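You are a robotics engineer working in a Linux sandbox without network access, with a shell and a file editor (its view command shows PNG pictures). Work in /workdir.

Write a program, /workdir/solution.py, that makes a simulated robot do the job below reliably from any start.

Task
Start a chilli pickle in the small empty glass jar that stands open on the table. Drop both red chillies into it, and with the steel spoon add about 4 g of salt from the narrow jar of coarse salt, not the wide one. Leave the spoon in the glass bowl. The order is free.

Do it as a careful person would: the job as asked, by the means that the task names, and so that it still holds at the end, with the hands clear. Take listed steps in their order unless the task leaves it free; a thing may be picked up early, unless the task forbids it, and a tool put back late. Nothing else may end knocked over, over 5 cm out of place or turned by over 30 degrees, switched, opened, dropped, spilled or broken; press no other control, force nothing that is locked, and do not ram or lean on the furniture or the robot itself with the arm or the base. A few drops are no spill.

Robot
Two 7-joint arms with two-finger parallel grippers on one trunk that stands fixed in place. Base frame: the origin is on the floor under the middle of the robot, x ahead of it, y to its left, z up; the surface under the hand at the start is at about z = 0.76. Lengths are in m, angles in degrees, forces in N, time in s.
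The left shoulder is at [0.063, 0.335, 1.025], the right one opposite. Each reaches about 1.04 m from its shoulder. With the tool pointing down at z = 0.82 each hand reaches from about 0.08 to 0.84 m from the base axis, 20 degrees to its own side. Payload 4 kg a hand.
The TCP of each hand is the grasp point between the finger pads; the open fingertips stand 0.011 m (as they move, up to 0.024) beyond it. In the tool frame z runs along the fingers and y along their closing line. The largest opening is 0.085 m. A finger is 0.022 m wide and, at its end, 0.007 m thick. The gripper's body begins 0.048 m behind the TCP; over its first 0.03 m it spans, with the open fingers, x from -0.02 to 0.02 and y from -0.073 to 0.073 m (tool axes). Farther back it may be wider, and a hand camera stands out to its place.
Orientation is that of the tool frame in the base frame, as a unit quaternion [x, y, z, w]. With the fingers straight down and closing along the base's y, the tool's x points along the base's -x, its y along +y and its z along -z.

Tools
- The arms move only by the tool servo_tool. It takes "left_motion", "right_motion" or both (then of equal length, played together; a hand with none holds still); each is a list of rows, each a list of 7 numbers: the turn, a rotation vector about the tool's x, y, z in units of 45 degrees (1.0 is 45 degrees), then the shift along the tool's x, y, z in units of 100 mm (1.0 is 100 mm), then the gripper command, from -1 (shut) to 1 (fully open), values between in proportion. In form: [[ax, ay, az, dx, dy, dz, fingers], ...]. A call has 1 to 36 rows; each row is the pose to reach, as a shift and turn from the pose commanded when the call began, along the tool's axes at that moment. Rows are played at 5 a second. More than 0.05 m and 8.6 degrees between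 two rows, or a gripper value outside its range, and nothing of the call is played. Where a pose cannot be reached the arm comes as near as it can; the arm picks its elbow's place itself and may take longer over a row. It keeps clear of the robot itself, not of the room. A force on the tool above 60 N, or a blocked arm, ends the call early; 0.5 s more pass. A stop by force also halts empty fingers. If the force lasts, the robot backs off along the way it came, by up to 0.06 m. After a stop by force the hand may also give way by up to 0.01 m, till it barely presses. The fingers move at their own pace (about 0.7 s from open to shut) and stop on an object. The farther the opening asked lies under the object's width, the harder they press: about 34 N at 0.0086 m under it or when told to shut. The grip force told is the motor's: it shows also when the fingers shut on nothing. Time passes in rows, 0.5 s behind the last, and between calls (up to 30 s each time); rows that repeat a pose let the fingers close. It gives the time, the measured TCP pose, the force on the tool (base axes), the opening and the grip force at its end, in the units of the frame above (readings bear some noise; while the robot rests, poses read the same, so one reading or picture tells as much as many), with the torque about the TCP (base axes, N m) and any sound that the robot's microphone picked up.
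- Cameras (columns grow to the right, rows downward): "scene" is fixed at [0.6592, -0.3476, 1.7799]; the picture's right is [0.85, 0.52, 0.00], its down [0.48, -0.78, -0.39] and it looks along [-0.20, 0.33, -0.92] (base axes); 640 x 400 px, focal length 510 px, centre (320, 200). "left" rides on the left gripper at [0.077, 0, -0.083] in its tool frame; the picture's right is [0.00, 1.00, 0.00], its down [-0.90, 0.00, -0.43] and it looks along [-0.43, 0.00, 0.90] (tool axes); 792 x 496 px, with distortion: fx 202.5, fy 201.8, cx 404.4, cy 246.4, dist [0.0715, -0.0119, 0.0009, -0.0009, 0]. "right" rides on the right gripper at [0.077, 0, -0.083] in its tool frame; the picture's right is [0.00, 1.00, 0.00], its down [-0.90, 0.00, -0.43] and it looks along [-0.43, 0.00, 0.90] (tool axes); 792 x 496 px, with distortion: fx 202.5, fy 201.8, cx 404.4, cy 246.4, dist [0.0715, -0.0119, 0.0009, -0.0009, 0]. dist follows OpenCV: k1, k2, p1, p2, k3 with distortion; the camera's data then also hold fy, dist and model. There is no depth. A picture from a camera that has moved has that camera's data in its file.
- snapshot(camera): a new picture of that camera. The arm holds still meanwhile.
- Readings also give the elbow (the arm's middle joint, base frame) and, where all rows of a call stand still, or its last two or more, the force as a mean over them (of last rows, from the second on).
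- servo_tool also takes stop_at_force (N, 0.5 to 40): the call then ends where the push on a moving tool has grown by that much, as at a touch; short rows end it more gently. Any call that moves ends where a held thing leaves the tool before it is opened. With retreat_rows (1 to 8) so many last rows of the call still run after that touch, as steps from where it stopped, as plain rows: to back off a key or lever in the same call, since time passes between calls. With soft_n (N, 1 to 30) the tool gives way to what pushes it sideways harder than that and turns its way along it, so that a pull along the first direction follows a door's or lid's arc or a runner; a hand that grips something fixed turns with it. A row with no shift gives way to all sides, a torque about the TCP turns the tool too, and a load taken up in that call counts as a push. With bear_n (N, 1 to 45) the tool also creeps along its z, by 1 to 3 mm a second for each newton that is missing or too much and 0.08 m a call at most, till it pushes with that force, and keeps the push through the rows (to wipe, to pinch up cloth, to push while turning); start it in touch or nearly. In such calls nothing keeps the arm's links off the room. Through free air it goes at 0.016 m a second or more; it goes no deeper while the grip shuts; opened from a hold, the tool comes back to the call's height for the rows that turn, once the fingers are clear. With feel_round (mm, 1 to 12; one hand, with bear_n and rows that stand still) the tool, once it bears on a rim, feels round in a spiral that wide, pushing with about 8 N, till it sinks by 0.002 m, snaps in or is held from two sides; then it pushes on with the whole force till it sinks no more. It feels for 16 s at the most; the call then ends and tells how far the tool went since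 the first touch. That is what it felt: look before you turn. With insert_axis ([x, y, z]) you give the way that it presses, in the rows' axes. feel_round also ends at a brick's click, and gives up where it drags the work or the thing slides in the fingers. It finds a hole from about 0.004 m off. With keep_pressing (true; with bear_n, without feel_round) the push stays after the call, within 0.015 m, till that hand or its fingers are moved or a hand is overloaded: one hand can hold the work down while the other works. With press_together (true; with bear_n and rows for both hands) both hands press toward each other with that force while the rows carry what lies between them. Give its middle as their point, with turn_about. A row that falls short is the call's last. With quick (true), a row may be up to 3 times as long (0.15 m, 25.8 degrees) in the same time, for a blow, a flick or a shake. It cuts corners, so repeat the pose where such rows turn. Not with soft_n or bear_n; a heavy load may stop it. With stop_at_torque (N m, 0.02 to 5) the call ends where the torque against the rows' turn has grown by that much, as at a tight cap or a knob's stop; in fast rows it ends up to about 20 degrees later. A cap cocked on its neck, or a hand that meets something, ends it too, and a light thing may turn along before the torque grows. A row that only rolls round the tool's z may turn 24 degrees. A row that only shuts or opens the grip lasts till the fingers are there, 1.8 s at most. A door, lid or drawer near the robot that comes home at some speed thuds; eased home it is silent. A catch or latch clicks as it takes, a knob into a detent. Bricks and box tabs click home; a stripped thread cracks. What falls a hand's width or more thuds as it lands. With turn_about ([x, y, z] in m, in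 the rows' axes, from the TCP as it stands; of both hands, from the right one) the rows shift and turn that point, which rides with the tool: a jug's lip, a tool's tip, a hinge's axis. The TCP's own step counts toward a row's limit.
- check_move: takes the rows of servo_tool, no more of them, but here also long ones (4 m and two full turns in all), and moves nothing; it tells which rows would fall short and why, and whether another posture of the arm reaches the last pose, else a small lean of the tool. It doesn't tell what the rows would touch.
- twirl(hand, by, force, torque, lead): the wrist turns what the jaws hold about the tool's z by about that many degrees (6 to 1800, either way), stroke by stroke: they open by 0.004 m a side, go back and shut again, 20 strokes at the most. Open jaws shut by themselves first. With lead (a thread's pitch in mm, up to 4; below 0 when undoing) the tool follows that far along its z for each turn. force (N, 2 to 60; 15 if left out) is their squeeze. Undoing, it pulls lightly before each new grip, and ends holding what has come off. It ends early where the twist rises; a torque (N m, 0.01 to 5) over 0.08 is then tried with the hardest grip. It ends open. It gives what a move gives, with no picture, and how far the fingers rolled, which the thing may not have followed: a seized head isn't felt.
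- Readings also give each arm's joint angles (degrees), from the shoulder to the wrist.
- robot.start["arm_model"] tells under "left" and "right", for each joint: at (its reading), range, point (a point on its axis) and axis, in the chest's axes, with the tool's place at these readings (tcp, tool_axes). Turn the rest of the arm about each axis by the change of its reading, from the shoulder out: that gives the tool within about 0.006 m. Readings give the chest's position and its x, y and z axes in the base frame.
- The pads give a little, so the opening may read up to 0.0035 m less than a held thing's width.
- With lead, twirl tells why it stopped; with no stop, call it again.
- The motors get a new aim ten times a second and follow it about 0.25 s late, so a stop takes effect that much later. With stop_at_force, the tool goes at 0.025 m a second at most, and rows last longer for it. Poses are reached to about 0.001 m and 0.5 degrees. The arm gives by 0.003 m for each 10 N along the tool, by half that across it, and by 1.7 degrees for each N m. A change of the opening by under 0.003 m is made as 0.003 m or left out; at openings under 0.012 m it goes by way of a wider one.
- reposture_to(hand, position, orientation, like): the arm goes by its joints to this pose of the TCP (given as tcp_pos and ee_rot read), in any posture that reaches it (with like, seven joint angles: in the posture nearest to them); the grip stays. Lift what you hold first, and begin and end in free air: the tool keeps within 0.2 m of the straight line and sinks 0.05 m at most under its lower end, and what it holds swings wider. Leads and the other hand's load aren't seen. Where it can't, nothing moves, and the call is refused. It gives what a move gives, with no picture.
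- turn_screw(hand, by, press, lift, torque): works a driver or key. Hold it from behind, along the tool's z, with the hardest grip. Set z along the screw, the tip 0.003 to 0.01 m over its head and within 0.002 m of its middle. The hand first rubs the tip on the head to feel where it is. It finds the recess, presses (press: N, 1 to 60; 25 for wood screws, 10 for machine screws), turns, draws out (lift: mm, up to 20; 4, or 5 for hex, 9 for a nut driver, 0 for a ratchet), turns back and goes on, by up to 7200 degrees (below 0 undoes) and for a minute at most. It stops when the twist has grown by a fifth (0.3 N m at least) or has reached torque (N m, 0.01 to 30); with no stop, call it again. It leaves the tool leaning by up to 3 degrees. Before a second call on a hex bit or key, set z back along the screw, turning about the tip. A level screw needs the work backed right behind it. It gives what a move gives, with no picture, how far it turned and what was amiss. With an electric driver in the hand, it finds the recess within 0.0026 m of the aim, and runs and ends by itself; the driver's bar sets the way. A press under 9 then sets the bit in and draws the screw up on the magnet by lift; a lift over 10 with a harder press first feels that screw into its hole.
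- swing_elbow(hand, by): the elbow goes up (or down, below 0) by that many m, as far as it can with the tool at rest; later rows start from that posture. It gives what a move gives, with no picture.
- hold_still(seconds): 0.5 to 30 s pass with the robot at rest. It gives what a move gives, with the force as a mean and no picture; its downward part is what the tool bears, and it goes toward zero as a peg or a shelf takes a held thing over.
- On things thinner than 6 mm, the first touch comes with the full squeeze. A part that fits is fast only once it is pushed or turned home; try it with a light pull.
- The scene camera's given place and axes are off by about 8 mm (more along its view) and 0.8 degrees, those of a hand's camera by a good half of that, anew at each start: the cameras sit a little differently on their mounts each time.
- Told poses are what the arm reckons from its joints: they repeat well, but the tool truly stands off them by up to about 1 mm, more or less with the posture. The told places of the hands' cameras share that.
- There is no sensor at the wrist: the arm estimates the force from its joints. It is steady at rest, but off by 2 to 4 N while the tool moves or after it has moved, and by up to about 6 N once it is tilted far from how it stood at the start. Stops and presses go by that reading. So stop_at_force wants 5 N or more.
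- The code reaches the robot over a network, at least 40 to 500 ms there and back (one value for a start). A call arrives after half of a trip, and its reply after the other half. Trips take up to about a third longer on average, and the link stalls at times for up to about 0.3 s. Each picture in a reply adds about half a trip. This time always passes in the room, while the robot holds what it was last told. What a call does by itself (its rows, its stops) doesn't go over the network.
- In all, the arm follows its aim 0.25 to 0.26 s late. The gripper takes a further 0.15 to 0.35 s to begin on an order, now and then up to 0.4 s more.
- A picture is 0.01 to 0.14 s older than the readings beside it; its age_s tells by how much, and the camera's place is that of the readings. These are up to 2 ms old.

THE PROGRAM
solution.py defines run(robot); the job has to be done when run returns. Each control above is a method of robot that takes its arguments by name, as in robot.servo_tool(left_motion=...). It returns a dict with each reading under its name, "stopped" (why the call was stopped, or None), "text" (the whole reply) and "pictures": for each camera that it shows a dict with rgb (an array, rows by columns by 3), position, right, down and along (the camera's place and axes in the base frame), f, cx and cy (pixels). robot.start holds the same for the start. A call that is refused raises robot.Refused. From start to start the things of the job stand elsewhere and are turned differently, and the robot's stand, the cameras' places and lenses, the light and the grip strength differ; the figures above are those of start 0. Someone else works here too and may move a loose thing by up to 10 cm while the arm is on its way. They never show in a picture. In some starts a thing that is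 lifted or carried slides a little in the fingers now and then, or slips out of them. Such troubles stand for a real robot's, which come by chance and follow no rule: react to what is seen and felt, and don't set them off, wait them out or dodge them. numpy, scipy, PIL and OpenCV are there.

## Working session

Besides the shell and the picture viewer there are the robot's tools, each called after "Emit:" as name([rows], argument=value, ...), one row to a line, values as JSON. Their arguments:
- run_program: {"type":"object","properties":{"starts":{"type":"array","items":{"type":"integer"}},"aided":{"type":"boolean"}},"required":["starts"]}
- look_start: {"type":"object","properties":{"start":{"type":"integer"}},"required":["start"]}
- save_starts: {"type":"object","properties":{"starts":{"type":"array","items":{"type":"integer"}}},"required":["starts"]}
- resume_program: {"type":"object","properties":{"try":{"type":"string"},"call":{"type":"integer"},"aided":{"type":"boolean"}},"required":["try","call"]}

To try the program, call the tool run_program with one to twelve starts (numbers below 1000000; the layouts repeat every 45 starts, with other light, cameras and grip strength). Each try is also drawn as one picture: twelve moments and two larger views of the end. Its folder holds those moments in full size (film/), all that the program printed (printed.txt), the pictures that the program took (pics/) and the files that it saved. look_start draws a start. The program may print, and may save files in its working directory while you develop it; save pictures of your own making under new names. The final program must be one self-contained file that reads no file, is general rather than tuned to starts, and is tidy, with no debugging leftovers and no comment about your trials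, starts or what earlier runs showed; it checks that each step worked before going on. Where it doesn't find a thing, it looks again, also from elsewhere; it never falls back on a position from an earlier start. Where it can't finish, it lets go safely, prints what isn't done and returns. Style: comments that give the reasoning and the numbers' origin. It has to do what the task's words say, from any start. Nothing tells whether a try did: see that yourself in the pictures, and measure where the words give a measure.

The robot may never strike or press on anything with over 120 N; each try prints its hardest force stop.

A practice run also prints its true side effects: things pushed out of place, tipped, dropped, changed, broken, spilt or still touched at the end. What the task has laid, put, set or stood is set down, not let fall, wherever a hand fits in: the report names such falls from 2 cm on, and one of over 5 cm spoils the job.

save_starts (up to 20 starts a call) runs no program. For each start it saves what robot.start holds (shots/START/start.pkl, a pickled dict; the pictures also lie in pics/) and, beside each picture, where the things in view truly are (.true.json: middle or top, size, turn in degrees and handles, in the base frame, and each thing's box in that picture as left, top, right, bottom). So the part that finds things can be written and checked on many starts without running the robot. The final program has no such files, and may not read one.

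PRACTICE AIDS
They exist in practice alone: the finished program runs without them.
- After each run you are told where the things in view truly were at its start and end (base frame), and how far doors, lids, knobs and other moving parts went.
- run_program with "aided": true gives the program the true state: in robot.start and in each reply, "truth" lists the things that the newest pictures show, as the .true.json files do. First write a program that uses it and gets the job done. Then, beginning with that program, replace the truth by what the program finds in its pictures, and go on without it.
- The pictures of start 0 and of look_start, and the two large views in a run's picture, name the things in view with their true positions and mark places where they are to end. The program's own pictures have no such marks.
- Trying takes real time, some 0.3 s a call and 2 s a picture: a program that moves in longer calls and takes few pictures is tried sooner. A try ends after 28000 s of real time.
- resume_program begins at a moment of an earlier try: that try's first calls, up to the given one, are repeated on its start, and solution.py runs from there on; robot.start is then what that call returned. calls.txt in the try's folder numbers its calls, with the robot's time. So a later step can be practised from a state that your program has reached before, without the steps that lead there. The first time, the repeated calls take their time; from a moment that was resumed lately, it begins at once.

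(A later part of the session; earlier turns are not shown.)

```bash
cd /workdir; cat src/30_arms.py
```

```text
# ---------------------------------------------------------------- the arms and what is in their way

class Arm:
    """Kinematics of one arm from the told model. Every method works on a batch of postures."""

    def __init__(self, start, hand):
        model, chest = start["arm_model"][hand], np.array(start["chest position"])
        self.zero, self.limits = np.radians(model["at"]), np.radians(model["range"])
        self.points = np.array(model["point"]) + chest
        self.axes = np.array([unit(a) for a in model["axis"]])
        self.shoulder = self.points[1]
        self.tool = pose(np.array(model["tcp"]) + chest,
                         Rotation.from_matrix(np.array(model["tool_axes"]).T).as_matrix())
        self.twists = np.zeros((7, 4, 4))
        for twist, axis, point in zip(self.twists, self.axes, self.points):
            twist[:3, :3] = np.cross(axis, np.eye(3)).T
            twist[:3, 3] = -np.cross(axis, point)

    def forward(self, q):
        """Tool pose, and a point and the direction of each joint axis."""
        t = (q - self.zero)[..., None, None]
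        links = np.eye(4) + np.sin(t) * self.twists + (1 - np.cos(t)) * (self.twists @ self.twists)
        for i in range(1, 7):
            links[..., i, :, :] = links[..., i - 1, :, :] @ links[..., i, :, :]
        R = links[..., :3, :3]
        return (links[..., 6, :, :] @ self.tool, (R @ self.points[..., None])[..., 0] + links[..., :3, 3],
                (R @ self.axes[..., None])[..., 0])

    def approach(self, q, goal, rounds, frozen=()):
        """Least joint motion toward the goals, which is also how the robot follows its rows.
        Returns the postures and how far they fall short (m; a radian counts as 0.3 m)."""
        for k in range(rounds + 1):
            T, points, directions = self.forward(q)
            spin = Rotation.from_matrix(goal[:, :3, :3] @ T[:, :3, :3].transpose(0, 2, 1)).as_rotvec()
            error = np.hstack([goal[:, :3, 3] - T[:, :3, 3], 0.3 * spin])
            if k == rounds:
                return q, np.linalg.norm(error, axis=1)
            J = np.concatenate([np.cross(directions, T[:, None, :3, 3] - points), 0.3 * directions], 2)
            J[:, list(frozen)] = 0
            step = (J @ np.linalg.solve(J.transpose(0, 2, 1) @ J + 1e-4 * np.eye(6), error[..., None]))[..., 0]
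            step *= np.minimum(1, 0.4 / (np.abs(step).max(1, keepdims=True) + 1e-9))
            q = np.clip(q + step, *self.limits.T)

    def follow(self, q, paths):
        """Postures and shortfalls along paths of tool poses; short paths wait at their end."""
        postures, shortfalls = [], []
        for k in range(max(map(len, paths))):
            q, short = self.approach(q, np.array([p[min(k, len(p) - 1)] for p in paths]), 3)
            postures.append(q)
            shortfalls.append(short)
        return np.stack(postures, 1), np.stack(shortfalls, 1)

    def upright(self, goals):
        """For each goal the two postures with the elbow on top: wrist bent one way or the other."""
        goals = np.repeat(np.array(goals), 2, 0)
        upper, fore, hand = 0.421, 0.314, 0.31          # link lengths, from the told model
        wrist = goals[:, :3, 3] - hand * goals[:, :3, 2] - self.shoulder
        span = np.clip(np.linalg.norm(wrist, axis=1), 0.25, 0.73)
        q = np.zeros((len(goals), 7))
        q[:, 0] = -np.arctan2(wrist[:, 1], wrist[:, 0])
        q[:, 1] = (np.arctan2(np.hypot(wrist[:, 0], wrist[:, 1]), wrist[:, 2])
                   - np.arccos((upper ** 2 + span ** 2 - fore ** 2) / (2 * upper * span)))
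        q[:, 3] = np.arccos((span ** 2 - upper ** 2 - fore ** 2) / (2 * upper * fore))
        # The three wrist joints are Euler angles about their axes as they stand at zero.
        T, _, directions = self.forward(q)
        z, y = directions[:, 4], directions[:, 5]
        y = y - z * np.sum(y * z, 1, keepdims=True)
        B = np.stack([np.cross(y, z), y, z], 2)
        rest = B.transpose(0, 2, 1) @ goals[:, :3, :3] @ T[:, :3, :3].transpose(0, 2, 1) @ B
        side = np.tile([1.0, -1.0], len(goals) // 2)
        q[:, 4] = np.arctan2(side * rest[:, 1, 2], side * rest[:, 0, 2])
        q[:, 5] = side * np.arccos(np.clip(rest[:, 2, 2], -1, 1))
        q[:, 6] = np.arctan2(side * rest[:, 2, 1], -side * rest[:, 2, 0]) * np.sign(np.sum(z * directions[:, 6], 1))
        return self.approach(np.clip(q, *self.limits.T), goals, 6)[0]

    def strain(self, q):
        """Cost of a posture: joints near their ends, the arm nearly stretched, the elbow swung aside."""
        room = np.degrees(np.minimum(q - self.limits[:, 0], self.limits[:, 1] - q))
        stretched = np.maximum(0, 30 - np.degrees(q[..., 3])) / 20
        return np.sum((np.maximum(0, 14 - room) / 8) ** 2, -1) + stretched ** 2 + (q[..., 2] / 1.3) ** 2

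    def balls(self, q, opening, load):
        """The arm, the hand and its load as balls (x, y, z, radius). The hand's are measured from
        side views: fingers, knuckles, body, the camera, the boxes beside and behind it."""
        half = opening / 2
        hand = [(0, s * y, z, r) for s in (-1, 1) for y, z, r in
                ((half + 0.004, 0.005, 0.011), (half + 0.012, -0.02, 0.014), (0.03 + 0.55 * half, -0.055, 0.02))]
        hand += [(0, 0, -0.078, 0.028), (0, 0, -0.125, 0.039), (0, 0, -0.18, 0.038), (0, 0, -0.24, 0.041),
                 (0.082, 0, -0.097, 0.026), (-0.04, 0, -0.098, 0.022),
                 (0.065, 0.025, -0.152, 0.027), (0.065, -0.025, -0.152, 0.027)]
        hand = np.array(hand + list(load))
        T, points, _ = self.forward(q)
        centres = hand[:, :3] @ np.swapaxes(T[..., :3, :3], -1, -2) + T[..., None, :3, 3]
        shoulder, elbow, wrist = (points[..., i:i + 1, :] for i in (1, 3, 5))
        share = np.array([[0.25], [0.5], [0.75], [1.0]])
        centres = np.concatenate([centres, elbow + share * (wrist - elbow), shoulder + share * (elbow - shoulder)], -2)
        radii = np.concatenate([hand[:, 3], [0.05, 0.05, 0.05, 0.056, 0.055, 0.055, 0.055, 0.062]])
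        return np.concatenate([centres, np.broadcast_to(radii[:, None], centres.shape[:-1] + (1,))], -1)


class Room:
    """What stands on the table: a height map of everything that hides the cloth, and the glass
    things, which hide nothing, as upright cylinders (x, y, radius, top)."""
    UNSEEN = TABLE + 0.125      # where the cloth was not seen, something as tall as the jars may stand

    def __init__(self):
        self.grid = Grid((0.1, -0.8), (1.3, 0.8), 0.005)
        self.heights = np.full(self.grid.shape, self.UNSEEN)
        self.cloth = self.heights == TABLE          # where bare cloth was seen
        self.glass = {}

    def survey(self, pictures):
        """Where two pictures show the same piece of cloth, both lines of sight to it are free.
        The map holds the highest point that no such line passes through."""
        fine = Grid((0.1, -0.8), (1.3, 0.8), 0.0025)
        points = fine.points(TABLE)
        flats, usable = [], []
        for p in pictures:
            flat = blur(p.sample(np.log(p.rgb[..., 1].astype(np.float32) + 12), points), 1.3)
            flats.append(flat - blur(flat, 5))
            usable.append(p.shows(points) & (p.grain(points) < 0.006))
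        cloth = np.zeros((len(pictures),) + fine.shape, np.float32)
        for a, b in itertools.combinations(range(len(pictures)), 2):
            alike = 2 * blur(flats[a] * flats[b], 3) / (blur(flats[a] ** 2 + flats[b] ** 2, 3) + 0.0004)
            same = cv2.morphologyEx(np.uint8((alike > 0.75) & usable[a] & usable[b]), cv2.MORPH_OPEN, np.ones((7, 7)))
            cloth[[a, b]] += same
        levels = np.arange(TABLE + 0.01, self.UNSEEN, 0.01)
        solid = np.ones((len(levels),) + self.grid.shape, bool)
        for layer, z in zip(solid, levels):
            for p, seen in zip(pictures, cloth):
                cells = fine.cell(p.eye + (self.grid.points(z) - p.eye) * (p.eye[2] - TABLE) / (p.eye[2] - z))
                layer &= cv2.remap(seen, np.float32(cells[..., 1]), np.float32(cells[..., 0]), cv2.INTER_NEAREST) == 0
        # What floats was only hidden: a thing stands on the table, and overhangs its foot by 15 mm at most.
        solid = ndimage.binary_opening(solid, np.ones((1, 3, 3)))
        standing = solid & ndimage.maximum_filter(np.logical_and.accumulate(solid), (1, 7, 7))
        self.heights = np.max(np.where(standing, levels[:, None, None] + 0.005, TABLE), 0)
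        self.cloth = self.heights == TABLE

    def clear(self, centre, radius):
        self.heights[np.linalg.norm(self.grid.points(0)[..., :2] - centre[:2], axis=-1) < radius] = TABLE

    def open_up(self, centre, radius):
        """Round a small thing on open cloth, what counts as unseen is the air beyond the table's edge."""
        parts = ndimage.label(self.heights > TABLE)[0]
        unseen = np.isin(parts, parts[self.heights > self.UNSEEN - 0.005])
        self.heights[unseen & (np.linalg.norm(self.grid.points(0)[..., :2] - centre[:2], axis=-1) < radius)] = TABLE

    def height(self, points):
        cells = np.rint(self.grid.cell(points)).astype(int)
        return self.heights[tuple(np.clip(cells[..., k], 0, self.grid.shape[k] - 1) for k in (0, 1))]

    def crowding(self, balls, margin, skip=()):
        """How deep (m) the balls, grown by margin, reach into things, at the worst."""
        centres, radii = balls[..., :3], balls[..., 3] + margin
        worst = np.zeros(radii.shape)
        low = centres[..., 2] - radii < self.UNSEEN
        c, r = centres[low], radii[low]
        deep = np.zeros(len(r))
        underside = np.vstack([-UP, circle(-0.55 * UP, 0.83, n=8)])
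        for direction in underside:
            points = c + r[:, None] * direction
            top = self.height(points)
            deep = np.maximum(deep, np.where(top > TABLE, top, TABLE - margin - 0.006) - points[:, 2])
        deep = np.minimum(deep, 0.012)          # the map is coarse and errs on the tall side
        for name, (x, y, radius, top) in self.glass.items():
            if name not in skip:
                outside = np.hypot(c[:, 0] - x, c[:, 1] - y) - radius
                above = c[:, 2] - top
                away = np.where(np.maximum(outside, above) > 0,
                                np.hypot(np.maximum(outside, 0), np.maximum(above, 0)), np.maximum(outside, above))
                deep = np.maximum(deep, r - away)
        worst[low] = deep
        return worst


class GiveUp(Exception):
    """A step cannot be done; the text says why."""


class Hands:
    """The robot: its readings, its pictures, and moves that are checked against the model first."""

    def __init__(self, robot):
        self.robot, self.now = robot, robot.start
        self.arms = {h: Arm(robot.start, h) for h in HANDS}
        self.aim = {h: self.tool(h) for h in HANDS}
        self.grip = {h: 1.0 for h in HANDS}
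        self.load = {h: [] for h in HANDS}
        self.mounts = {name: np.zeros(6) for name in HANDS}
        self.room = Room()
        self.stop = None            # why the last move was stopped

    def tool(self, hand):
        return pose(self.now[hand + "_tcp_pos"], Rotation.from_quat(self.now[hand + "_ee_rot"]).as_matrix())

    def joints(self, hand):
        return np.radians(self.now[hand + "_joint angles"])

    def opening(self, hand):
        return self.now[hand + "_gripper_width"]

    def picture(self, camera, reply=None):
        reply = reply or self.robot.snapshot(camera=camera)
        return Picture(reply["pictures"][camera], self.mounts[camera], camera, self.tool(camera), self.opening(camera))

    def play(self, hand, path, opening=None, **options):
        """Runs the tool through these poses. Returns whether it got to the last one."""
        if opening is not None:
            self.grip[hand] = float(np.clip(opening / 0.0425 - 1, -1, 1))
        for first in range(0, len(path), 36):
            part = path[first:first + 36]
            steps = [inverse(self.aim[hand]) @ T for T in part]
            rows = [[*map(float, Rotation.from_matrix(S[:3, :3]).as_rotvec() / (np.pi / 4)),
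                     *map(float, S[:3, 3] / 0.1), self.grip[hand]] for S in steps]
            self.now = self.robot.servo_tool(**{hand + "_motion": rows}, **options)
            self.stop = self.now["stopped"]
            if "blocked" in (self.stop or ""):      # the arm swings back to where it was stopped
                self.now = self.robot.hold_still(seconds=1.0)
            distance, angle = gap(part[-1], self.tool(hand))
            while not self.stop and (distance > 0.003 or angle > 1.5):      # near full stretch the arm settles slowly
                DEBUG('   LATE', hand, round(distance, 4), round(angle, 1), self.now['time_s'])
                self.now, before = self.robot.hold_still(seconds=0.5), distance + 0.002 * angle
                distance, angle = gap(part[-1], self.tool(hand))
                if distance + 0.002 * angle > before - 0.0005:
                    break
            # Rows count from the commanded pose, which becomes the measured one after a stop.
            self.aim[hand] = part[-1] if not self.stop and distance < 0.003 and angle < 1.5 else self.tool(hand)
            if self.stop or distance > 0.008 or angle > 3:
                return False
        return True

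    def move(self, hand, *poses, step=0.04, swing=7.5, **options):
        return self.play(hand, route([self.aim[hand], *poses], step, swing), **options)

    def fingers(self, hand, opening):
        """A row that only works the fingers lasts till they are there."""
        self.play(hand, [self.aim[hand]], opening)
        return self.opening(hand)

    def clearance(self, hand, balls, skip=()):
        """For each way, how near (m) the hand and the forearm come to the rest of the robot."""
        other = OTHER[hand]
        # The arms' own posts and the mast between them, as seen in the scene picture.
        fixed = [(x, y, z, 0.05) for x, y in ((0.06, 0.33), (0.06, -0.33), (-0.02, 0)) for z in (0.8, 0.88, 0.96)]
        fixed = np.array(fixed + [(-0.02, 0, z, 0.04) for z in np.arange(1.04, 1.6, 0.08)])
        if other not in skip:
            fixed = np.vstack([fixed, self.arms[other].balls(self.joints(other), self.opening(other), self.load[other])])
        flat = balls[..., :-4, :].reshape(-1, 4)
        apart = np.sqrt(np.maximum(np.sum(flat[:, :3] ** 2, 1)[:, None] + np.sum(fixed[:, :3] ** 2, 1)
                                   - 2 * flat[:, :3] @ fixed[:, :3].T, 0)) - flat[:, 3:] - fixed[:, 3]
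        return apart.min(1).reshape(len(balls), -1).min(1)

    def costs(self, hand, postures, shortfalls, opening, skip):
        """One number for each way through these postures; over 100 it must not be taken."""
        arm = self.arms[hand]
        balls = arm.balls(postures, opening, self.load[hand])
        apart = self.clearance(hand, balls, skip)
        deep = self.room.crowding(balls, 0.012, skip).max(1)
        jerk = np.degrees(np.abs(np.diff(postures, axis=1, prepend=postures[:, :1]))).max((1, 2))
        return (arm.strain(postures).max(1) + arm.strain(postures[:, -1]) + 1000 * (shortfalls.max(1) > 0.003)
                + np.sum((deep / 0.003) ** 2, 1) + 200 * (deep.max(1) > 0.0121)
                + (np.maximum(0, 0.02 - apart) / 0.003) ** 2 + (np.maximum(0, jerk - 18) / 10) ** 2)

    def rank(self, hand, options, opening=None, skip=()):
        """options are (penalty, key poses). Tries each from the elbow-up postures at its first pose;
        returns (cost, index, posture) of those that can be done, best first."""
        arm = self.arms[hand]
        starts = arm.upright([keys[0] for _, keys in options])
        paths = [[keys[0]] + route(keys, 0.04, 12) for _, keys in options for _ in range(2)]
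        cost = self.costs(hand, *arm.follow(starts, paths), opening or self.opening(hand), skip)
        total = cost + np.repeat([penalty for penalty, _ in options], 2)
        return [(total[k], k // 2, starts[k]) for k in np.argsort(total) if cost[k] < 100]

    def reach(self, hand, options, opening=None, skip=(), steady=False, step=0.045, swing=8.0, worse=12):
        """Brings the tool to the first pose of the best option and returns that option's index.
        Ways there are straight or by the joints, and arched more or less; steady allows only
        straight ones, which keep a load level. Where the best way ends worse than the best posture
        by that much, the arm changes its posture instead, if it can."""
        arm, here, q = self.arms[hand], self.aim[hand], self.joints(hand)
        width = opening or self.opening(hand)
        ranked = self.rank(hand, options, opening, skip)
        if not ranked:
            raise GiveUp("the %s hand has no clear way to the place" % hand)
        ways = []
        for _, index, goal in ranked[:10]:
            first = options[index][1][0]
            shapes = [line(here, first, 0.02, 4)]
            if not steady:
                shapes.append(list(arm.forward(np.linspace(q, goal, 40)[1:-1])[0]) + [first])
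            for shape, arch in itertools.product(shapes, (0, 0.06, 0.13)):
                rise = arch * np.minimum(1, 5 * np.minimum(s := np.linspace(0, 1, len(shape) + 1)[1:], 1 - s))
                ways.append((index, thin([here] + [shifted(T, UP * z) for T, z in zip(shape, rise)], step, swing)))
        postures, shortfalls = arm.follow(np.tile(q, (len(ways), 1)), [way for _, way in ways])
        # What the hand is bound for (skip) is kept clear of on the way, unless the hand starts from it.
        cost, careful = (self.costs(hand, postures, shortfalls, width, s) for s in (skip, set(skip) & set(HANDS)))
        # With the elbow raised on arrival, what comes after depends only on which way the wrist is bent.
        after = {(index, goal[5] > 0): total for total, index, goal in ranked}
        total = np.minimum(careful, 500) + 1000 * (cost >= 100) + [
            after.get((index, end[5] > 0), 1000) + 0.03 * len(way) for (index, way), end in zip(ways, postures[:, -1])]
        index, way = ways[int(np.argmin(total))]
        if total.min() < (1000 if steady else min(ranked[0][0] + worse, 1000)):
            if not self.play(hand, way, opening):
                raise GiveUp("the %s hand did not get through" % hand)
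            self.raise_elbow(hand)
            if steady or self.can(hand, options[index][1], skip):
                return index
        elif steady:
            raise GiveUp("the %s hand has no level way to the place" % hand)
        for _, index, goal in ranked[:4]:
            if self.change_posture(hand, options[index][1][0], goal, opening):
                return index
        if worse < 1000:
            return self.reach(hand, options, opening, skip, steady, step, swing, 1000)
        raise GiveUp("the %s arm cannot change its posture" % hand)

    def can(self, hand, keys, skip=()):
        """Whether the tool can go through these poses from the present posture."""
        way = self.arms[hand].follow(self.joints(hand)[None], [route([self.aim[hand], *keys], 0.04, 12)])
        return self.costs(hand, *way, self.opening(hand), skip)[0] < 100

    def raise_elbow(self, hand):
        """Following the tool lets the elbow drift aside, and the more so the further it has drifted."""
        arm = self.arms[hand]
        elbows = arm.forward(np.vstack([arm.upright([self.aim[hand]])[0], self.joints(hand)]))[1][:, 3]
        if elbows[0, 2] - elbows[1, 2] > 0.015:
            self.now = self.robot.swing_elbow(hand=hand, by=float(elbows[0, 2] - elbows[1, 2]))
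            DEBUG('   elbow', hand, (elbows[0] - elbows[1]).round(3), np.degrees(self.joints(hand)).round(), gap(self.aim[hand], self.tool(hand)), self.now['time_s'])

    def change_posture(self, hand, target, goal, opening):
        """Goes by the joints, high above everything. Returns whether there was such a way."""
        arm = self.arms[hand]
        raised, high = (shifted(T, UP * max(0, 1.05 - T[2, 3])) for T in (self.aim[hand], target))
        first, like = arm.follow(np.array([self.joints(hand), goal]), [line(self.aim[hand], raised), line(target, high)])[0][:, -1]
        way = np.vstack([np.linspace(self.joints(hand), first, 5), np.linspace(first, like, 25)])
        if self.clearance(hand, arm.balls(way[None], self.opening(hand), self.load[hand]))[0] < 0:
            return False
        if raised[2, 3] > self.aim[hand][2, 3] + 0.01:
            self.move(hand, raised)
        try:
            self.now = self.robot.reposture_to(
                hand=hand, position=high[:3, 3].tolist(), like=np.degrees(like).tolist(),
                orientation=Rotation.from_matrix(high[:3, :3]).as_quat().tolist())
        except self.robot.Refused:
            DEBUG('   REFUSED reposture', hand, np.degrees(first).round(), np.degrees(like).round())
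            return False
        self.aim[hand] = self.tool(hand)
        if not self.move(hand, target, opening=opening):
            raise GiveUp("the %s hand did not get through" % hand)
        return True


def thin(poses, step, swing):
    """As few rows as step and swing allow along these poses (the first is left out)."""
    fine = route(poses, step / 4, swing / 4)
    rows, last = [], poses[0]
    for T, following in zip(fine, fine[1:]):
        distance, angle = gap(last, following)
        if distance > step or angle > swing:
            rows.append(last := T)
    return rows + [poses[-1]]
```

```bash
cd /workdir; cat src/40_seeing.py src/45_spoon.py src/47_jar.py src/48_salt.py
```

```text
# ---------------------------------------------------------------- finding the things

# Radius and height of the dark line that each vessel's rim draws, and the radius of its body.
RIMS = {"empty jar": (0.0344, 0.878, 0.040), "salt jar": (0.0305, 0.8835, 0.0375), "glass bowl": (0.0638, 0.8114, 0.065)}
BED = 0.797                 # height of the salt's surface in the standing jar
POD_RADIUS = 0.0045
WORKTOP = np.array([0.72, 0.0]), 0.6        # middle and half width of the part of the table that is in reach


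def shade(picture):
    """Log brightness in the mix of colours in which the cloth's red and white nearly cancel,
    so that what darkens the cloth stands out."""
    return np.log(picture.rgb.astype(np.float32) + 8) @ np.float32([3.0, -1.4, -0.6])


def slid(image, rows, columns):
    """Each cell gets the value that lies so many cells on."""
    return cv2.warpAffine(image, np.float32([[1, 0, columns], [0, 1, rows]]), image.shape[::-1],
                          flags=cv2.INTER_LINEAR | cv2.WARP_INVERSE_MAP)


def ring_votes(picture, grid, radius, z):
    """For a ring round each cell: the share of it that shows as a thin dark line (0 to 1), and
    the weight of that finding, which grows with sharpness and with how much of the ring is in view."""
    points = grid.points(z)
    pixel = picture.grain(points)
    weight = (picture.shows(points) * np.minimum(1, 0.0017 / pixel) ** 2).astype(np.float32)
    flat = blur(picture.sample(blur(shade(picture), 0.5), points), 0.0011 / grid.step)
    scale = (0.002 / grid.step) ** 2
    xx, yy, xy = (cv2.Sobel(flat, cv2.CV_32F, a, b, scale=scale / 4) for a, b in ((0, 2), (2, 0), (1, 1)))
    votes, total = np.zeros((2,) + grid.shape, np.float32)
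    for c, s, _ in circle((0, 0, 0), 1, n=48).astype(np.float32):
        across = c * c * xx + 2 * c * s * xy + s * s * yy
        along = xx + yy - across
        dark = np.clip((across - np.abs(along)) / 0.08, -0.5, 1)       # clipped, so a strong edge counts no more
        votes += slid(dark * weight, c * radius / grid.step, s * radius / grid.step)
        total += slid(weight, c * radius / grid.step, s * radius / grid.step)
    return votes / 48, total / 48


def vessel_scores(pictures, name, grid, apart=()):
    """How well that vessel's rim fits round each cell: about 0.5 for the real one, under 0.25 for chance.
    It is a mean over the pictures, and a ring at another height shows in one of them at the most.
    The salt jar must also show its white salt."""
    votes, total = np.sum([ring_votes(p, grid, *RIMS[name][:2]) for p in pictures], 0)
    score, points = votes / (total + 0.25), grid.points(BED)
    if name == "salt jar":
        white = np.clip((0.5 - fused(pictures, [redness(p) for p in pictures], points)) / 0.3, 0, 1)
        score *= 0.4 + 0.6 * blur(white, 0.01 / grid.step)
    for other in apart:
        score[np.linalg.norm(points[..., :2] - other[:2], axis=-1) < 0.06] = 0
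    return score


def find_vessel(pictures, name, near, reach, apart=()):
    """The best place for that vessel's rim within reach of near, and its score."""
    grid = Grid.around(near, reach + RIMS[name][0] + 0.006, 0.001 if reach < 0.05 else 0.002)
    within = np.abs(grid.points(0)[..., :2] - near[:2]).max(-1) <= reach
    cell, best = peak(vessel_scores(pictures, name, grid, apart) * within)
    return grid.at(cell, RIMS[name][1]), best


def redness(picture):
    """How much redder than grey each pixel is, in units of the cloth's range in this picture:
    0 for its palest threads, 1 for its reddest. That takes out the camera's colour cast."""
    red = np.log(picture.rgb.astype(np.float32) + 8) @ np.float32([1, -1, 0])
    points = Grid((0.25, -0.45), (1.1, 0.4), 0.005).points(TABLE)
    cloth = picture.sample(red, points)[picture.shows(points)]
    cloth = cloth[cloth > 0.02] if np.sum(cloth > 0.02) > 500 else np.array([0.1, 0.75])
    # The cloth's range is 0.3 to 0.5; a red thing that hides much of it must not count.
    pale, deep = np.percentile(cloth[cloth < np.percentile(cloth, 8) + 0.62], [8, 88])
    return (red - pale) / (deep - pale)


def fused(pictures, images, points):
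    """Mean of the pictures' values at these points, with the sharper ones counting more."""
    weights = [p.shows(points) * (0.002 / p.grain(points)) ** 3 for p in pictures]
    values = [p.sample(image, points) for p, image in zip(pictures, images)]
    return np.float32(np.sum(np.multiply(weights, values), 0) / (sum(weights) + 1e-6))


def find_chillies(pictures, grid):
    """Red pods, plainest first, each as a pose on its middle with x along it. They are about 70 by 9 mm,
    two to three times as red as the cloth and as bright, which the dark spikes of pepper are not. In one
    close picture they score 2.6 or more, the spikes 2.1; in the mean of several far ones 2.0 and 1.5."""
    points = grid.points(TABLE + POD_RADIUS + 0.0015)
    red = blur(fused(pictures, [redness(p) for p in pictures], points), 0.001 / grid.step)
    light = fused(pictures, [np.log(p.rgb[..., 0].astype(np.float32) + 8) for p in pictures], points)
    cloth = np.float32((red > 0.3) & (red < 1.3))
    light -= blur(light * cloth, 0.025 / grid.step) / (blur(cloth, 0.025 / grid.step) + 1e-6)
    parts = ndimage.label(cv2.morphologyEx(np.uint8(red > 1.55), cv2.MORPH_CLOSE, np.ones((3, 3))))[0]
    cut_off = np.concatenate([parts[0], parts[-1], parts[:, 0], parts[:, -1]])
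    pods = []
    for k in np.setdiff1d(np.flatnonzero(np.bincount(parts.ravel()) * grid.step ** 2 > 0.00015), [0, *cut_off]):
        body, strength = points[parts == k], np.percentile(red[parts == k], 80)
        centre = body.mean(0)
        axis = np.linalg.svd(body - centre, full_matrices=False)[2][0]
        side = np.cross(UP, axis)
        s, t = (body - centre) @ axis, (body - centre) @ side
        bend = np.polyfit(s, t, 2)
        length, width = np.ptp(s), 3.5 * np.std(t - np.polyval(bend, s))
        score = strength + 2 * np.median(light[parts == k])
        if 0.035 < length < 0.1 and width < 0.025: DEBUG('   cand', centre.round(3), 'len %.3f w %.4f str %.2f score %.2f' % (length, width, strength, score))
        if 0.048 < length < 0.09 and width < 0.02 and strength < 3.7 and score > (2.3 if len(pictures) == 1 else 1.85):
            middle = centre + bend[2] * side - 0.0015 * UP
            pods.append((score, pose(middle, axes(UP, axis + bend[1] * side))))
    return [pod for _, pod in sorted(pods, key=lambda found: -found[0])]


def red_in_jar(picture, rim):
    """Area (square m) of chilli red within the outline of the jar's lower 70 mm, as high as a pod can lean."""
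    outline = np.vstack([circle([*rim[:2], z], 0.036, n=24) for z in (TABLE, TABLE + 0.07)])
    within = cv2.fillConvexPoly(np.zeros(picture.rgb.shape[:2], np.uint8), cv2.convexHull(np.int32(picture.project(outline))), 1)
    pixel = np.linalg.norm(outline.mean(0) - picture.eye) / picture.focal[0]
    return float(np.sum(within * picture.free() * (blur(redness(picture), 0.6) > 1.55)) * pixel ** 2)


# The spoon's frame: origin at the handle's end, z along the handle, x toward the hollow side.
# Rows: distance from the end, half width, height over the handle's plane.
# The bowl is an ellipse of 56 by 37 mm, a little narrower toward the tip.
SPOON = np.array([[0, 0, 0], [2, 3, 0], [5, 4.5, 0], [10, 5.7, 0], [18, 6.5, 0], [35, 6.5, 0], [70, 5.8, 0], [85, 4.2, 0],
                  [98, 3, -1.5], [108, 4, -4]] + [[140 + 28 * np.cos(t), 18.5 * np.sin(t) * (1 - 0.065 * np.cos(t)), -4]
                                                  for t in np.linspace(2.8, 0, 18)]) / 1000
SPOON_TIP = np.array([-0.004, 0, 0.168])
SPOON_OVERHANG = 0.0585     # of the handle beyond the glass bowl's rim, when the tip has slid to the far wall
BY_THE_FACES = pose(rotation=turn([0, 0, 1], 90))       # the right tool in the spoon's frame, its camera to the right


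def spoon_outline(first, last, step=0.0035):
    """Points on the edge of that stretch of the spoon, and the directions out of it."""
    ring = np.vstack([SPOON[:, ::-1], (SPOON[:, ::-1] * [1, -1, 1])[::-1]])
    run = np.concatenate([[0], np.cumsum(np.linalg.norm(np.diff(ring, axis=0), axis=1))])
    at = np.arange(0.001, run[-1], step)
    edge, ahead = (np.column_stack([np.interp(at + d, run, c) for c in ring.T]) for d in (0, 0.001))
    out = np.cross(ahead - edge, [1, 0, 0])
    keep = (first <= edge[:, 2]) & (edge[:, 2] <= last)
    return edge[keep], (out / np.linalg.norm(out, axis=1, keepdims=True))[keep]


def steel_features(picture):
    """Redness, log brightness, and whether the gripper is in the way."""
    return np.dstack([blur(redness(picture), 0.6), blur(np.log(picture.rgb[..., 0].astype(np.float32) + 8), 0.6),
                      picture.free().astype(np.float32)])


def outline_score(pictures, features, poses, outline, spread=0.0):
    """How well a steel shape fits at each pose, up to 1: grey inside, and either redder outside or
    a step in brightness. Steel mirrors the room, so it may be the darker or the lighter side."""
    edge, out = outline
    score, count = np.zeros((2, len(poses)))
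    for p, feature in zip(pictures, features):
        reach = max(spread, 0.0005, 1.1 * np.linalg.norm(carry(poses[0], edge.mean(0)) - p.eye) / p.focal[0])
        inner, outer = (p.sample(feature, (edge + d * out) @ poses[:, :3, :3].transpose(0, 2, 1) + poses[:, None, :3, 3])
                        for d in (-min(reach, 0.003), reach))
        seen = (inner[..., 2] * outer[..., 2] > 0.99) * min(1, 0.002 / reach + spread / 0.004)
        grey = np.clip((0.55 - inner[..., 0]) / 0.4, 0, 1)
        step = np.tanh((outer[..., 0] - inner[..., 0]) / 0.4) + np.tanh(np.abs(outer[..., 1] - inner[..., 1]) / 0.5)
        score += np.mean(seen * grey * step / 2, 1)
        count += np.mean(seen, 1)
    return score / (count + 0.15)


def climb(score, start, spread, rounds=6, tries=160):
    """Best parameters near start, by sampling ever closer round the best ones so far."""
    random = np.random.default_rng(0)
    best, spread = np.array(start, float), np.array(spread, float)
    for _ in range(rounds):
        trials = np.vstack([best, best + spread * random.standard_normal((tries, len(best)))])
        top = trials[np.argsort(-score(trials))[:tries // 12]]
        best, spread = top[:4].mean(0), 0.3 * spread + 0.8 * top.std(0)
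    return best, float(score(best[None])[0])


def leaning(bowl, x):
    """Poses of a spoon that leans in the bowl, from rows of: the azimuth where it lies on the rim,
    its skew from that radius, how far it sticks out, its lift. Its tip lies 45 mm under the rim."""
    slope = np.degrees(np.arcsin(0.0452 / (SPOON_TIP[2] - np.clip(x[:, 2], 0.03, 0.1))))
    rim = np.array([bowl[0], bowl[1], 0.8157]) + RIMS["glass bowl"][0] * heading(x[:, 0], 0 * slope).T + np.outer(x[:, 3], UP)
    turns = Rotation.from_euler("ZY", np.column_stack([x[:, 0] + x[:, 1] + 180, slope]), degrees=True).as_matrix()
    poses = np.tile(np.eye(4), (len(x), 1, 1))
    poses[:, :3, :3] = turns @ axes([1, 0, 0], UP)
    poses[:, :3, 3] = rim - x[:, 2:3] * poses[:, :3, 2]
    return poses


def find_leaning_spoon(pictures, bowl):
    features = [steel_features(p) for p in pictures]
    handle, whole = spoon_outline(0, 0.075), spoon_outline(0, 0.125)
    guesses = np.array(list(itertools.product(range(0, 360, 3), range(-30, 31, 5), (0.055, 0.065), [0])))
    guess = guesses[np.argmax(outline_score(pictures, features, leaning(bowl, guesses), handle, 0.003))]

    def score(x):
        return (outline_score(pictures, features, leaning(bowl, x), whole)
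                - 0.01 * np.sum(((x[:, 2:] - [SPOON_OVERHANG, 0]) / [0.007, 0.002]) ** 2, 1))

    best, fit = climb(score, guess, [1.5, 3, 0.004, 0.0007])
    DEBUG('   spoon', best.round(4), round(fit, 2))
    return leaning(bowl, best[None])[0], fit


def held_spoon_poses(x):
    """Poses in the tool frame from rows of: the handle's end (3), its turn in the pads' plane and out of it."""
    poses = np.tile(np.eye(4), (len(x), 1, 1))
    poses[:, :3, :3], poses[:, :3, 3] = Rotation.from_euler("YX", x[:, 3:], degrees=True).as_matrix(), x[:, :3]
    return poses @ inverse(BY_THE_FACES)


def fit_held_spoon(picture, tool, guess):
    """The spoon's pose in the hand whose tool is at that pose, from the other hand's picture, and how
    well it fits. The flat pads leave it free to slide and turn in their plane, and little else."""
    features = [steel_features(picture)]
    distance = np.linalg.norm(carry(tool @ guess, SPOON_TIP) - picture.eye)
    outline = spoon_outline(0.115, 1, 0.0015) if distance < 0.1 else spoon_outline(0.05, 1, 0.0025)
    usual = np.array([guess[0, 3], 0, guess[2, 3], np.degrees(np.arctan2(guess[0, 2], guess[2, 2])), 0])
    loose = np.array([0.002, 0.0004, 0.007, 3.5, 0.6])

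    def score(x, spread=0.0):
        return (outline_score([picture], features, tool @ held_spoon_poses(x), outline, spread)
                - 0.004 * np.sum(((x - usual) / loose) ** 2, 1))

    rough, _ = climb(lambda x: score(x, 0.003), usual, loose, rounds=3, tries=500)
    rough, _ = climb(lambda x: score(x, 0.0015), rough, loose / 3, rounds=2)
    best, fit = max((climb(score, start, [0.001, 0.0003, 0.0015, 0.7, 0.4]) for start in (rough, usual)), key=lambda found: found[1])
    DEBUG('   held spoon', round(distance, 3), best.round(4), round(fit, 2), carry(held_spoon_poses(best[None])[0], SPOON_TIP).round(4))
    return held_spoon_poses(best[None])[0], fit


# The salt jar's frame: origin in the middle of its mouth, z up its axis, x away from the hand.
JAR_HEIGHT = 0.1225
# Seen from the hand that holds it, the glass draws dark lines along the rim, the far side of the
# neck's foot and the near side of the shoulder. Rows: radius, depth under the rim, from and to (degrees).
JAR_LINES = ((0.0303, 0, -180, 180), (0.029, 0.0145, -80, 80), (0.0362, 0.027, 125, 235))
JAR_RIM_EDGES = ((0.0313, 0, -180, 180), (0.028, 0, -180, 180))


def held_jar_poses(x):
    """Poses in the tool frame from rows of: the mouth (3) and the axis' lean back toward the hand."""
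    poses = np.tile(np.eye(4), (len(x), 1, 1))
    poses[:, :3, :3] = Rotation.from_euler("Y", x[:, 3], degrees=True).as_matrix() @ axes([1, 0, 0], [0, 0, 1])
    poses[:, :3, 3] = x[:, :3]
    return poses


def fit_held_jar(picture, guess):
    """The jar's pose in the hand, from that hand's own picture, and how well it fits (up to 1)."""
    grey = np.log(picture.rgb.astype(np.float32).mean(2) + 10)
    dark = np.tanh((blur(grey, 6) - blur(grey, 1.8)) / 0.25)
    slope = np.dstack([cv2.Sobel(blur(grey, 1), cv2.CV_32F, a, b, scale=1 / 8) for a, b in ((1, 0), (0, 1))])

    def arcs(x, rows, ahead=0.0):
        points = np.array([r * heading(np.linspace(a, b, 48) + ahead, np.zeros(48)).T - d * UP for r, d, a, b in rows])
        poses = (picture.tool @ held_jar_poses(x))[:, None]
        return points @ poses[..., :3, :3].swapaxes(-1, -2) + poses[..., None, :3, 3]

    def lines(x):
        return picture.sample(dark, arcs(x, JAR_LINES)).mean((1, 2))

    def edges(x):
        points = arcs(x, JAR_RIM_EDGES)
        run = picture.project(arcs(x, JAR_RIM_EDGES, 1.0)) - picture.project(points)
        run /= np.linalg.norm(run, axis=-1, keepdims=True)
        g = picture.sample(slope, points)
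        across, along = np.abs(g[..., 0] * run[..., 1] - g[..., 1] * run[..., 0]), np.abs(np.sum(g * run, -1))
        return np.tanh((across - 2 * along) / 0.12).mean((1, 2))

    # A jar that slides turns about the pads, which lie at the TCP, and moves along its axis or out of them.
    lean = np.degrees(np.arctan2(-guess[2, 2], guess[0, 2]))
    trials = np.array([[*turn([0, 1, 0], more) @ (guess[:3, 3] + up * guess[:3, 2] + out * guess[:3, 0]), lean + more]
                       for more in np.arange(-16, 16.1, 1) for up in np.arange(-0.022, 0.0101, 0.001)
                       for out in np.arange(-0.006, 0.0061, 0.002)])
    starts, rough = [[*guess[:3, 3], lean]], lines(trials)
    for _ in range(6):
        starts.append(trials[np.argmax(rough)])
        rough[np.all(np.abs(trials - starts[-1]) < [0.0015, 1, 0.0015, 2.5], 1)] = -1

    def score(x):
        return (edges(x) + lines(x)) / 2

    fits = [climb(score, start, [0.0007, 0.0007, 0.0007, 1.2], tries=120) for start in starts]
    fits = [climb(score, start, [0.0005, 0.0003, 0.0005, 1.0], tries=120) for start, _ in fits]
    best, fit = max(fits, key=lambda found: found[1])
    DEBUG('   held jar', best.round(4), round(fit, 2), [round(f, 2) for _, f in fits])
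    return held_jar_poses(best[None])[0], fit


JAR_FLOOR = 0.768           # height of the grains on the floor of the standing jar


def disc(diameter):
    return cv2.getStructuringElement(cv2.MORPH_ELLIPSE, (diameter, diameter))


def floor_of_jar(picture, rim):
    """The cloth under the jar, 0.25 mm to the cell, and the cells that are seen through the jar's floor."""
    points = Grid.around(rim, 0.05, 0.00025).points(TABLE)
    through = picture.eye + (points - picture.eye) * (picture.eye[2] - JAR_FLOOR) / (picture.eye[2] - TABLE)
    return points, np.linalg.norm((through - rim)[..., :2], axis=-1) < 0.0368


def count_spots(strength, salt):
    """Blur swells the grains but does not shift them, so they are counted, brightest first and 3.5 mm
    apart. A small grain weighs 0.082 g; a big one holds four such spots and weighs four times as much."""
    spots, count = blur(np.float32(strength), 4) * salt, 0
    while spots.max() > 0:
        cv2.circle(spots, cv2.minMaxLoc(spots)[3], 14, 0, -1)
        count += 1
    return count


def salt_by_colour(picture, rim):
    """Grams on the jar's floor, good to about an eighth: salt is both its greyest and its brightest part.
    That misses the grains in shade, so each spot stands for 0.095 g."""
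    points, floor = floor_of_jar(picture, rim)
    colour = np.log(blur(picture.sample(np.float32(picture.rgb), points), 0.8) + 8)
    light = colour[..., 1:].mean(2)
    red = blur(colour[..., 0] - light, 1.5)
    white = (np.interp(red, np.percentile(red[floor], [0.5, 70]), (1, 0))
             * np.interp(light, np.percentile(light[floor], [30, 99.5]), (0, 1)) * floor)
    return 0.095 * count_spots(white, cv2.morphologyEx(np.uint8(white > 0.5), cv2.MORPH_OPEN, disc(3)))


def salt_by_change(picture, bare, rim):
    """The same, good to about a twelfth, with a picture of the bare floor on the same cloth: salt is what
    has grown brighter in green and blue, where the cloth is dark."""
    points, floor = floor_of_jar(picture, rim)
    now, then = (blur(p.sample(np.float32(p.rgb[..., 1:].mean(2)), points), 0.8) + 8 for p in (picture, bare))

    def misfit(shift):
        change = np.log(now / slid(then, *shift).clip(1))[floor]
        return np.mean(np.minimum(np.abs(change - np.median(change)), 0.1))

    then = slid(then, *min(itertools.product(range(-5, 6), repeat=2), key=misfit)).clip(1)
    # The cloth between the grains tells how the light has changed.
    change = np.log(now / then)
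    light = np.median(change[floor])
    for _ in range(2):
        cloth = np.float32(floor & (cv2.dilate(np.uint8(np.abs(change - light) > 0.1), disc(5)) == 0))
        light = blur(change * cloth, 24) / (blur(cloth, 24) + 1e-9)
    then, brighter = then * np.exp(light), floor & (change - light > 0.1)
    # A grain's shaded facets reach 0.3 of the way from the cloth to its own white.
    white = cv2.dilate(now * brighter, disc(13))
    salt = cv2.morphologyEx(np.uint8(brighter & (now - then > 0.3 * (white - then))), cv2.MORPH_CLOSE, disc(3))
    parts, count = ndimage.label(cv2.morphologyEx(salt, cv2.MORPH_OPEN, disc(5)))
    if not count:
        return 0.0
    peaks = ndimage.maximum(now, parts, np.arange(1, count + 1))
    salt = np.uint8(np.isin(parts, 1 + np.flatnonzero(peaks > 0.75 * np.percentile(now[parts > 0], 95))))
    # From 6 mm inside a closed patch on, the grains lie on each other: 1.2 mg more to the cell.
    heap = cv2.distanceTransform(cv2.morphologyEx(salt, cv2.MORPH_CLOSE, disc(11)), cv2.DIST_L2, 5) > 24
    return 0.082 * count_spots(np.maximum(now - then, 0) * floor, salt) + 0.0012 * heap.sum()


def pallor(picture, points, rim):
    """Log brightness of these points of the cloth, 0.5 mm apart, in green and blue, where salt stands out most.
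    Also where they are in view: not behind the gripper, or the jar's rim and shoulder."""
    seen = cv2.erode(np.uint8(picture.shows(points)), disc(17)) > 0
    for radius, z in ((0.034, rim[2]), (0.038, rim[2] - 0.02)):
        through = picture.eye + (points - picture.eye) * (picture.eye[2] - z) / (picture.eye[2] - TABLE)
        seen &= np.abs(np.linalg.norm((through - rim)[..., :2], axis=-1) - radius) > 0.005
    return np.log(blur(picture.sample(np.float32(picture.rgb[..., 1:].mean(2)), points), 1) + 20), seen


def middles(grid, mask):
    parts, count = ndimage.label(mask)
    return grid.at(np.reshape(ndimage.center_of_mass(mask, parts, range(1, count + 1)), (-1, 2)), 0)[:, :2]


def litter_round_jar(pictures, rim):
    """What lies under and round the standing jar: the places of stray grains, and of everything bigger.
    Glints on the glass lie elsewhere in each picture, and drop out of the median."""
    grid = Grid.around(rim, 0.17, 0.0005)
    points, layers = grid.points(TABLE + 0.001), []
    for p in pictures:
        pale, seen = pallor(p, points, rim)
        dot = cv2.dilate(pale - np.max([slid(pale, x, y) for x, y, _ in circle((0, 0, 0), 7, n=24)], 0), disc(5))
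        light = blur(p.sample(np.float32(p.rgb[..., 0]), points), 1)
        layers.append(np.ma.array([dot, p.sample(redness(p), points), light / np.median(light[seen])], mask=[~seen] * 3))
    dot, red, light = np.float32(np.ma.median(np.ma.stack(layers), 0).filled(0))
    # The cloth has red within 25 mm everywhere; a board or a saucer has none. Herbs are green, twigs dark.
    red = blur(red, 2)
    things = (cv2.morphologyEx(red, cv2.MORPH_CLOSE, disc(101)) < 0.3) | (red < -0.3) | (red > 1.5) | (light < 0.4)
    things &= np.linalg.norm((points - rim)[..., :2], axis=-1) > 0.045
    # A grain is 0.3 to 0.9 paler than all of the ring 3.5 mm round it, the cloth's own stitches hardly 0.24.
    return middles(grid, dot > 0.24), points[::4, ::4, :2][things[::4, ::4]]


def skipped_grains(before, after, rim):
    """The places that grains have left and those they have come to, between two pictures from one pose through
    the jar in the hand. With 1 mm of shift allowed for, those change by 0.2 or more, others by 0.12 at the most."""
    grid = Grid.around(rim, 0.056, 0.0005)
    points = grid.points(TABLE + 0.001)
    (then, seen), (now, _) = pallor(before, points, rim), pallor(after, points, rim)
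    now -= blur(now - then, 12)
    away = np.linalg.norm((points - rim)[..., :2], axis=-1)
    return (middles(grid, seen & (away < 0.046) & (then - cv2.dilate(now, disc(5)) > 0.15)),
            middles(grid, seen & (away < 0.056) & (now - cv2.dilate(then, disc(5)) > 0.15)))


def salt_on_spoon(picture, spoon, heaped):
    """Grams in the spoon's bowl, from close by, good to about a fifth. Bare steel is smooth but for
    one long highlight; only among grains do edges run two ways at once."""
    cell = 0.2
    middle = carry(spoon, (-0.005, 0, 0.148))
    facing = axes(middle - picture.eye, spoon[:3, 2])
    points = middle + (np.moveaxis(np.indices((260, 220)), 0, -1) - [130, 110]) @ facing[:, :2].T * cell / 1000
    outline = np.zeros(picture.rgb.shape[:2], np.uint8)
    cv2.fillPoly(outline, [np.int32(np.rint(picture.project(carry(spoon, spoon_outline(0.12, 1, 0.001)[0]))))], 1)
    bowl = picture.sample(outline, points)
    inner = np.float32(cv2.erode(bowl, disc(13)))
    a, b = np.gradient(blur(np.log(picture.sample(picture.rgb.astype(np.float32).mean(2), points) + 70), 1.8))
    size = np.hypot(a, b)
    noise = np.percentile(np.abs(a - blur(a, 6))[40:110, 60:160], 60)       # the bowl's rear half is mostly bare
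    a, b = (np.clip((size - 3 * noise - 0.001) / 0.006, 0, 1) * g / (size + 1e-9) * inner for g in (a, b))
    aa, bb, ab = (blur(g, 4.5) / (blur(inner, 4.5) + 1e-3) for g in (a * a, b * b, a * b))
    corners = (aa + bb) / 2 - np.hypot((aa - bb) / 2, ab)
    salt = ndimage.binary_fill_holes(cv2.morphologyEx(np.uint8(corners > 0.06) * bowl, cv2.MORPH_CLOSE, disc(15)))
    salt = cv2.erode(np.uint8(salt) | 1 - bowl, disc(7)) & bowl
    area = salt.sum() * cell ** 2
    if DEBUG: picture.mask, picture.points, picture.area = salt, points, area
    # The heap grows higher as it grows wider: 430 square mm weigh 5.2 g as scooped, 3.6 g once tipped level.
    return float(0.0041 * area + (1.87e-5 if heaped else 1.0e-5) * area ** 2)
```

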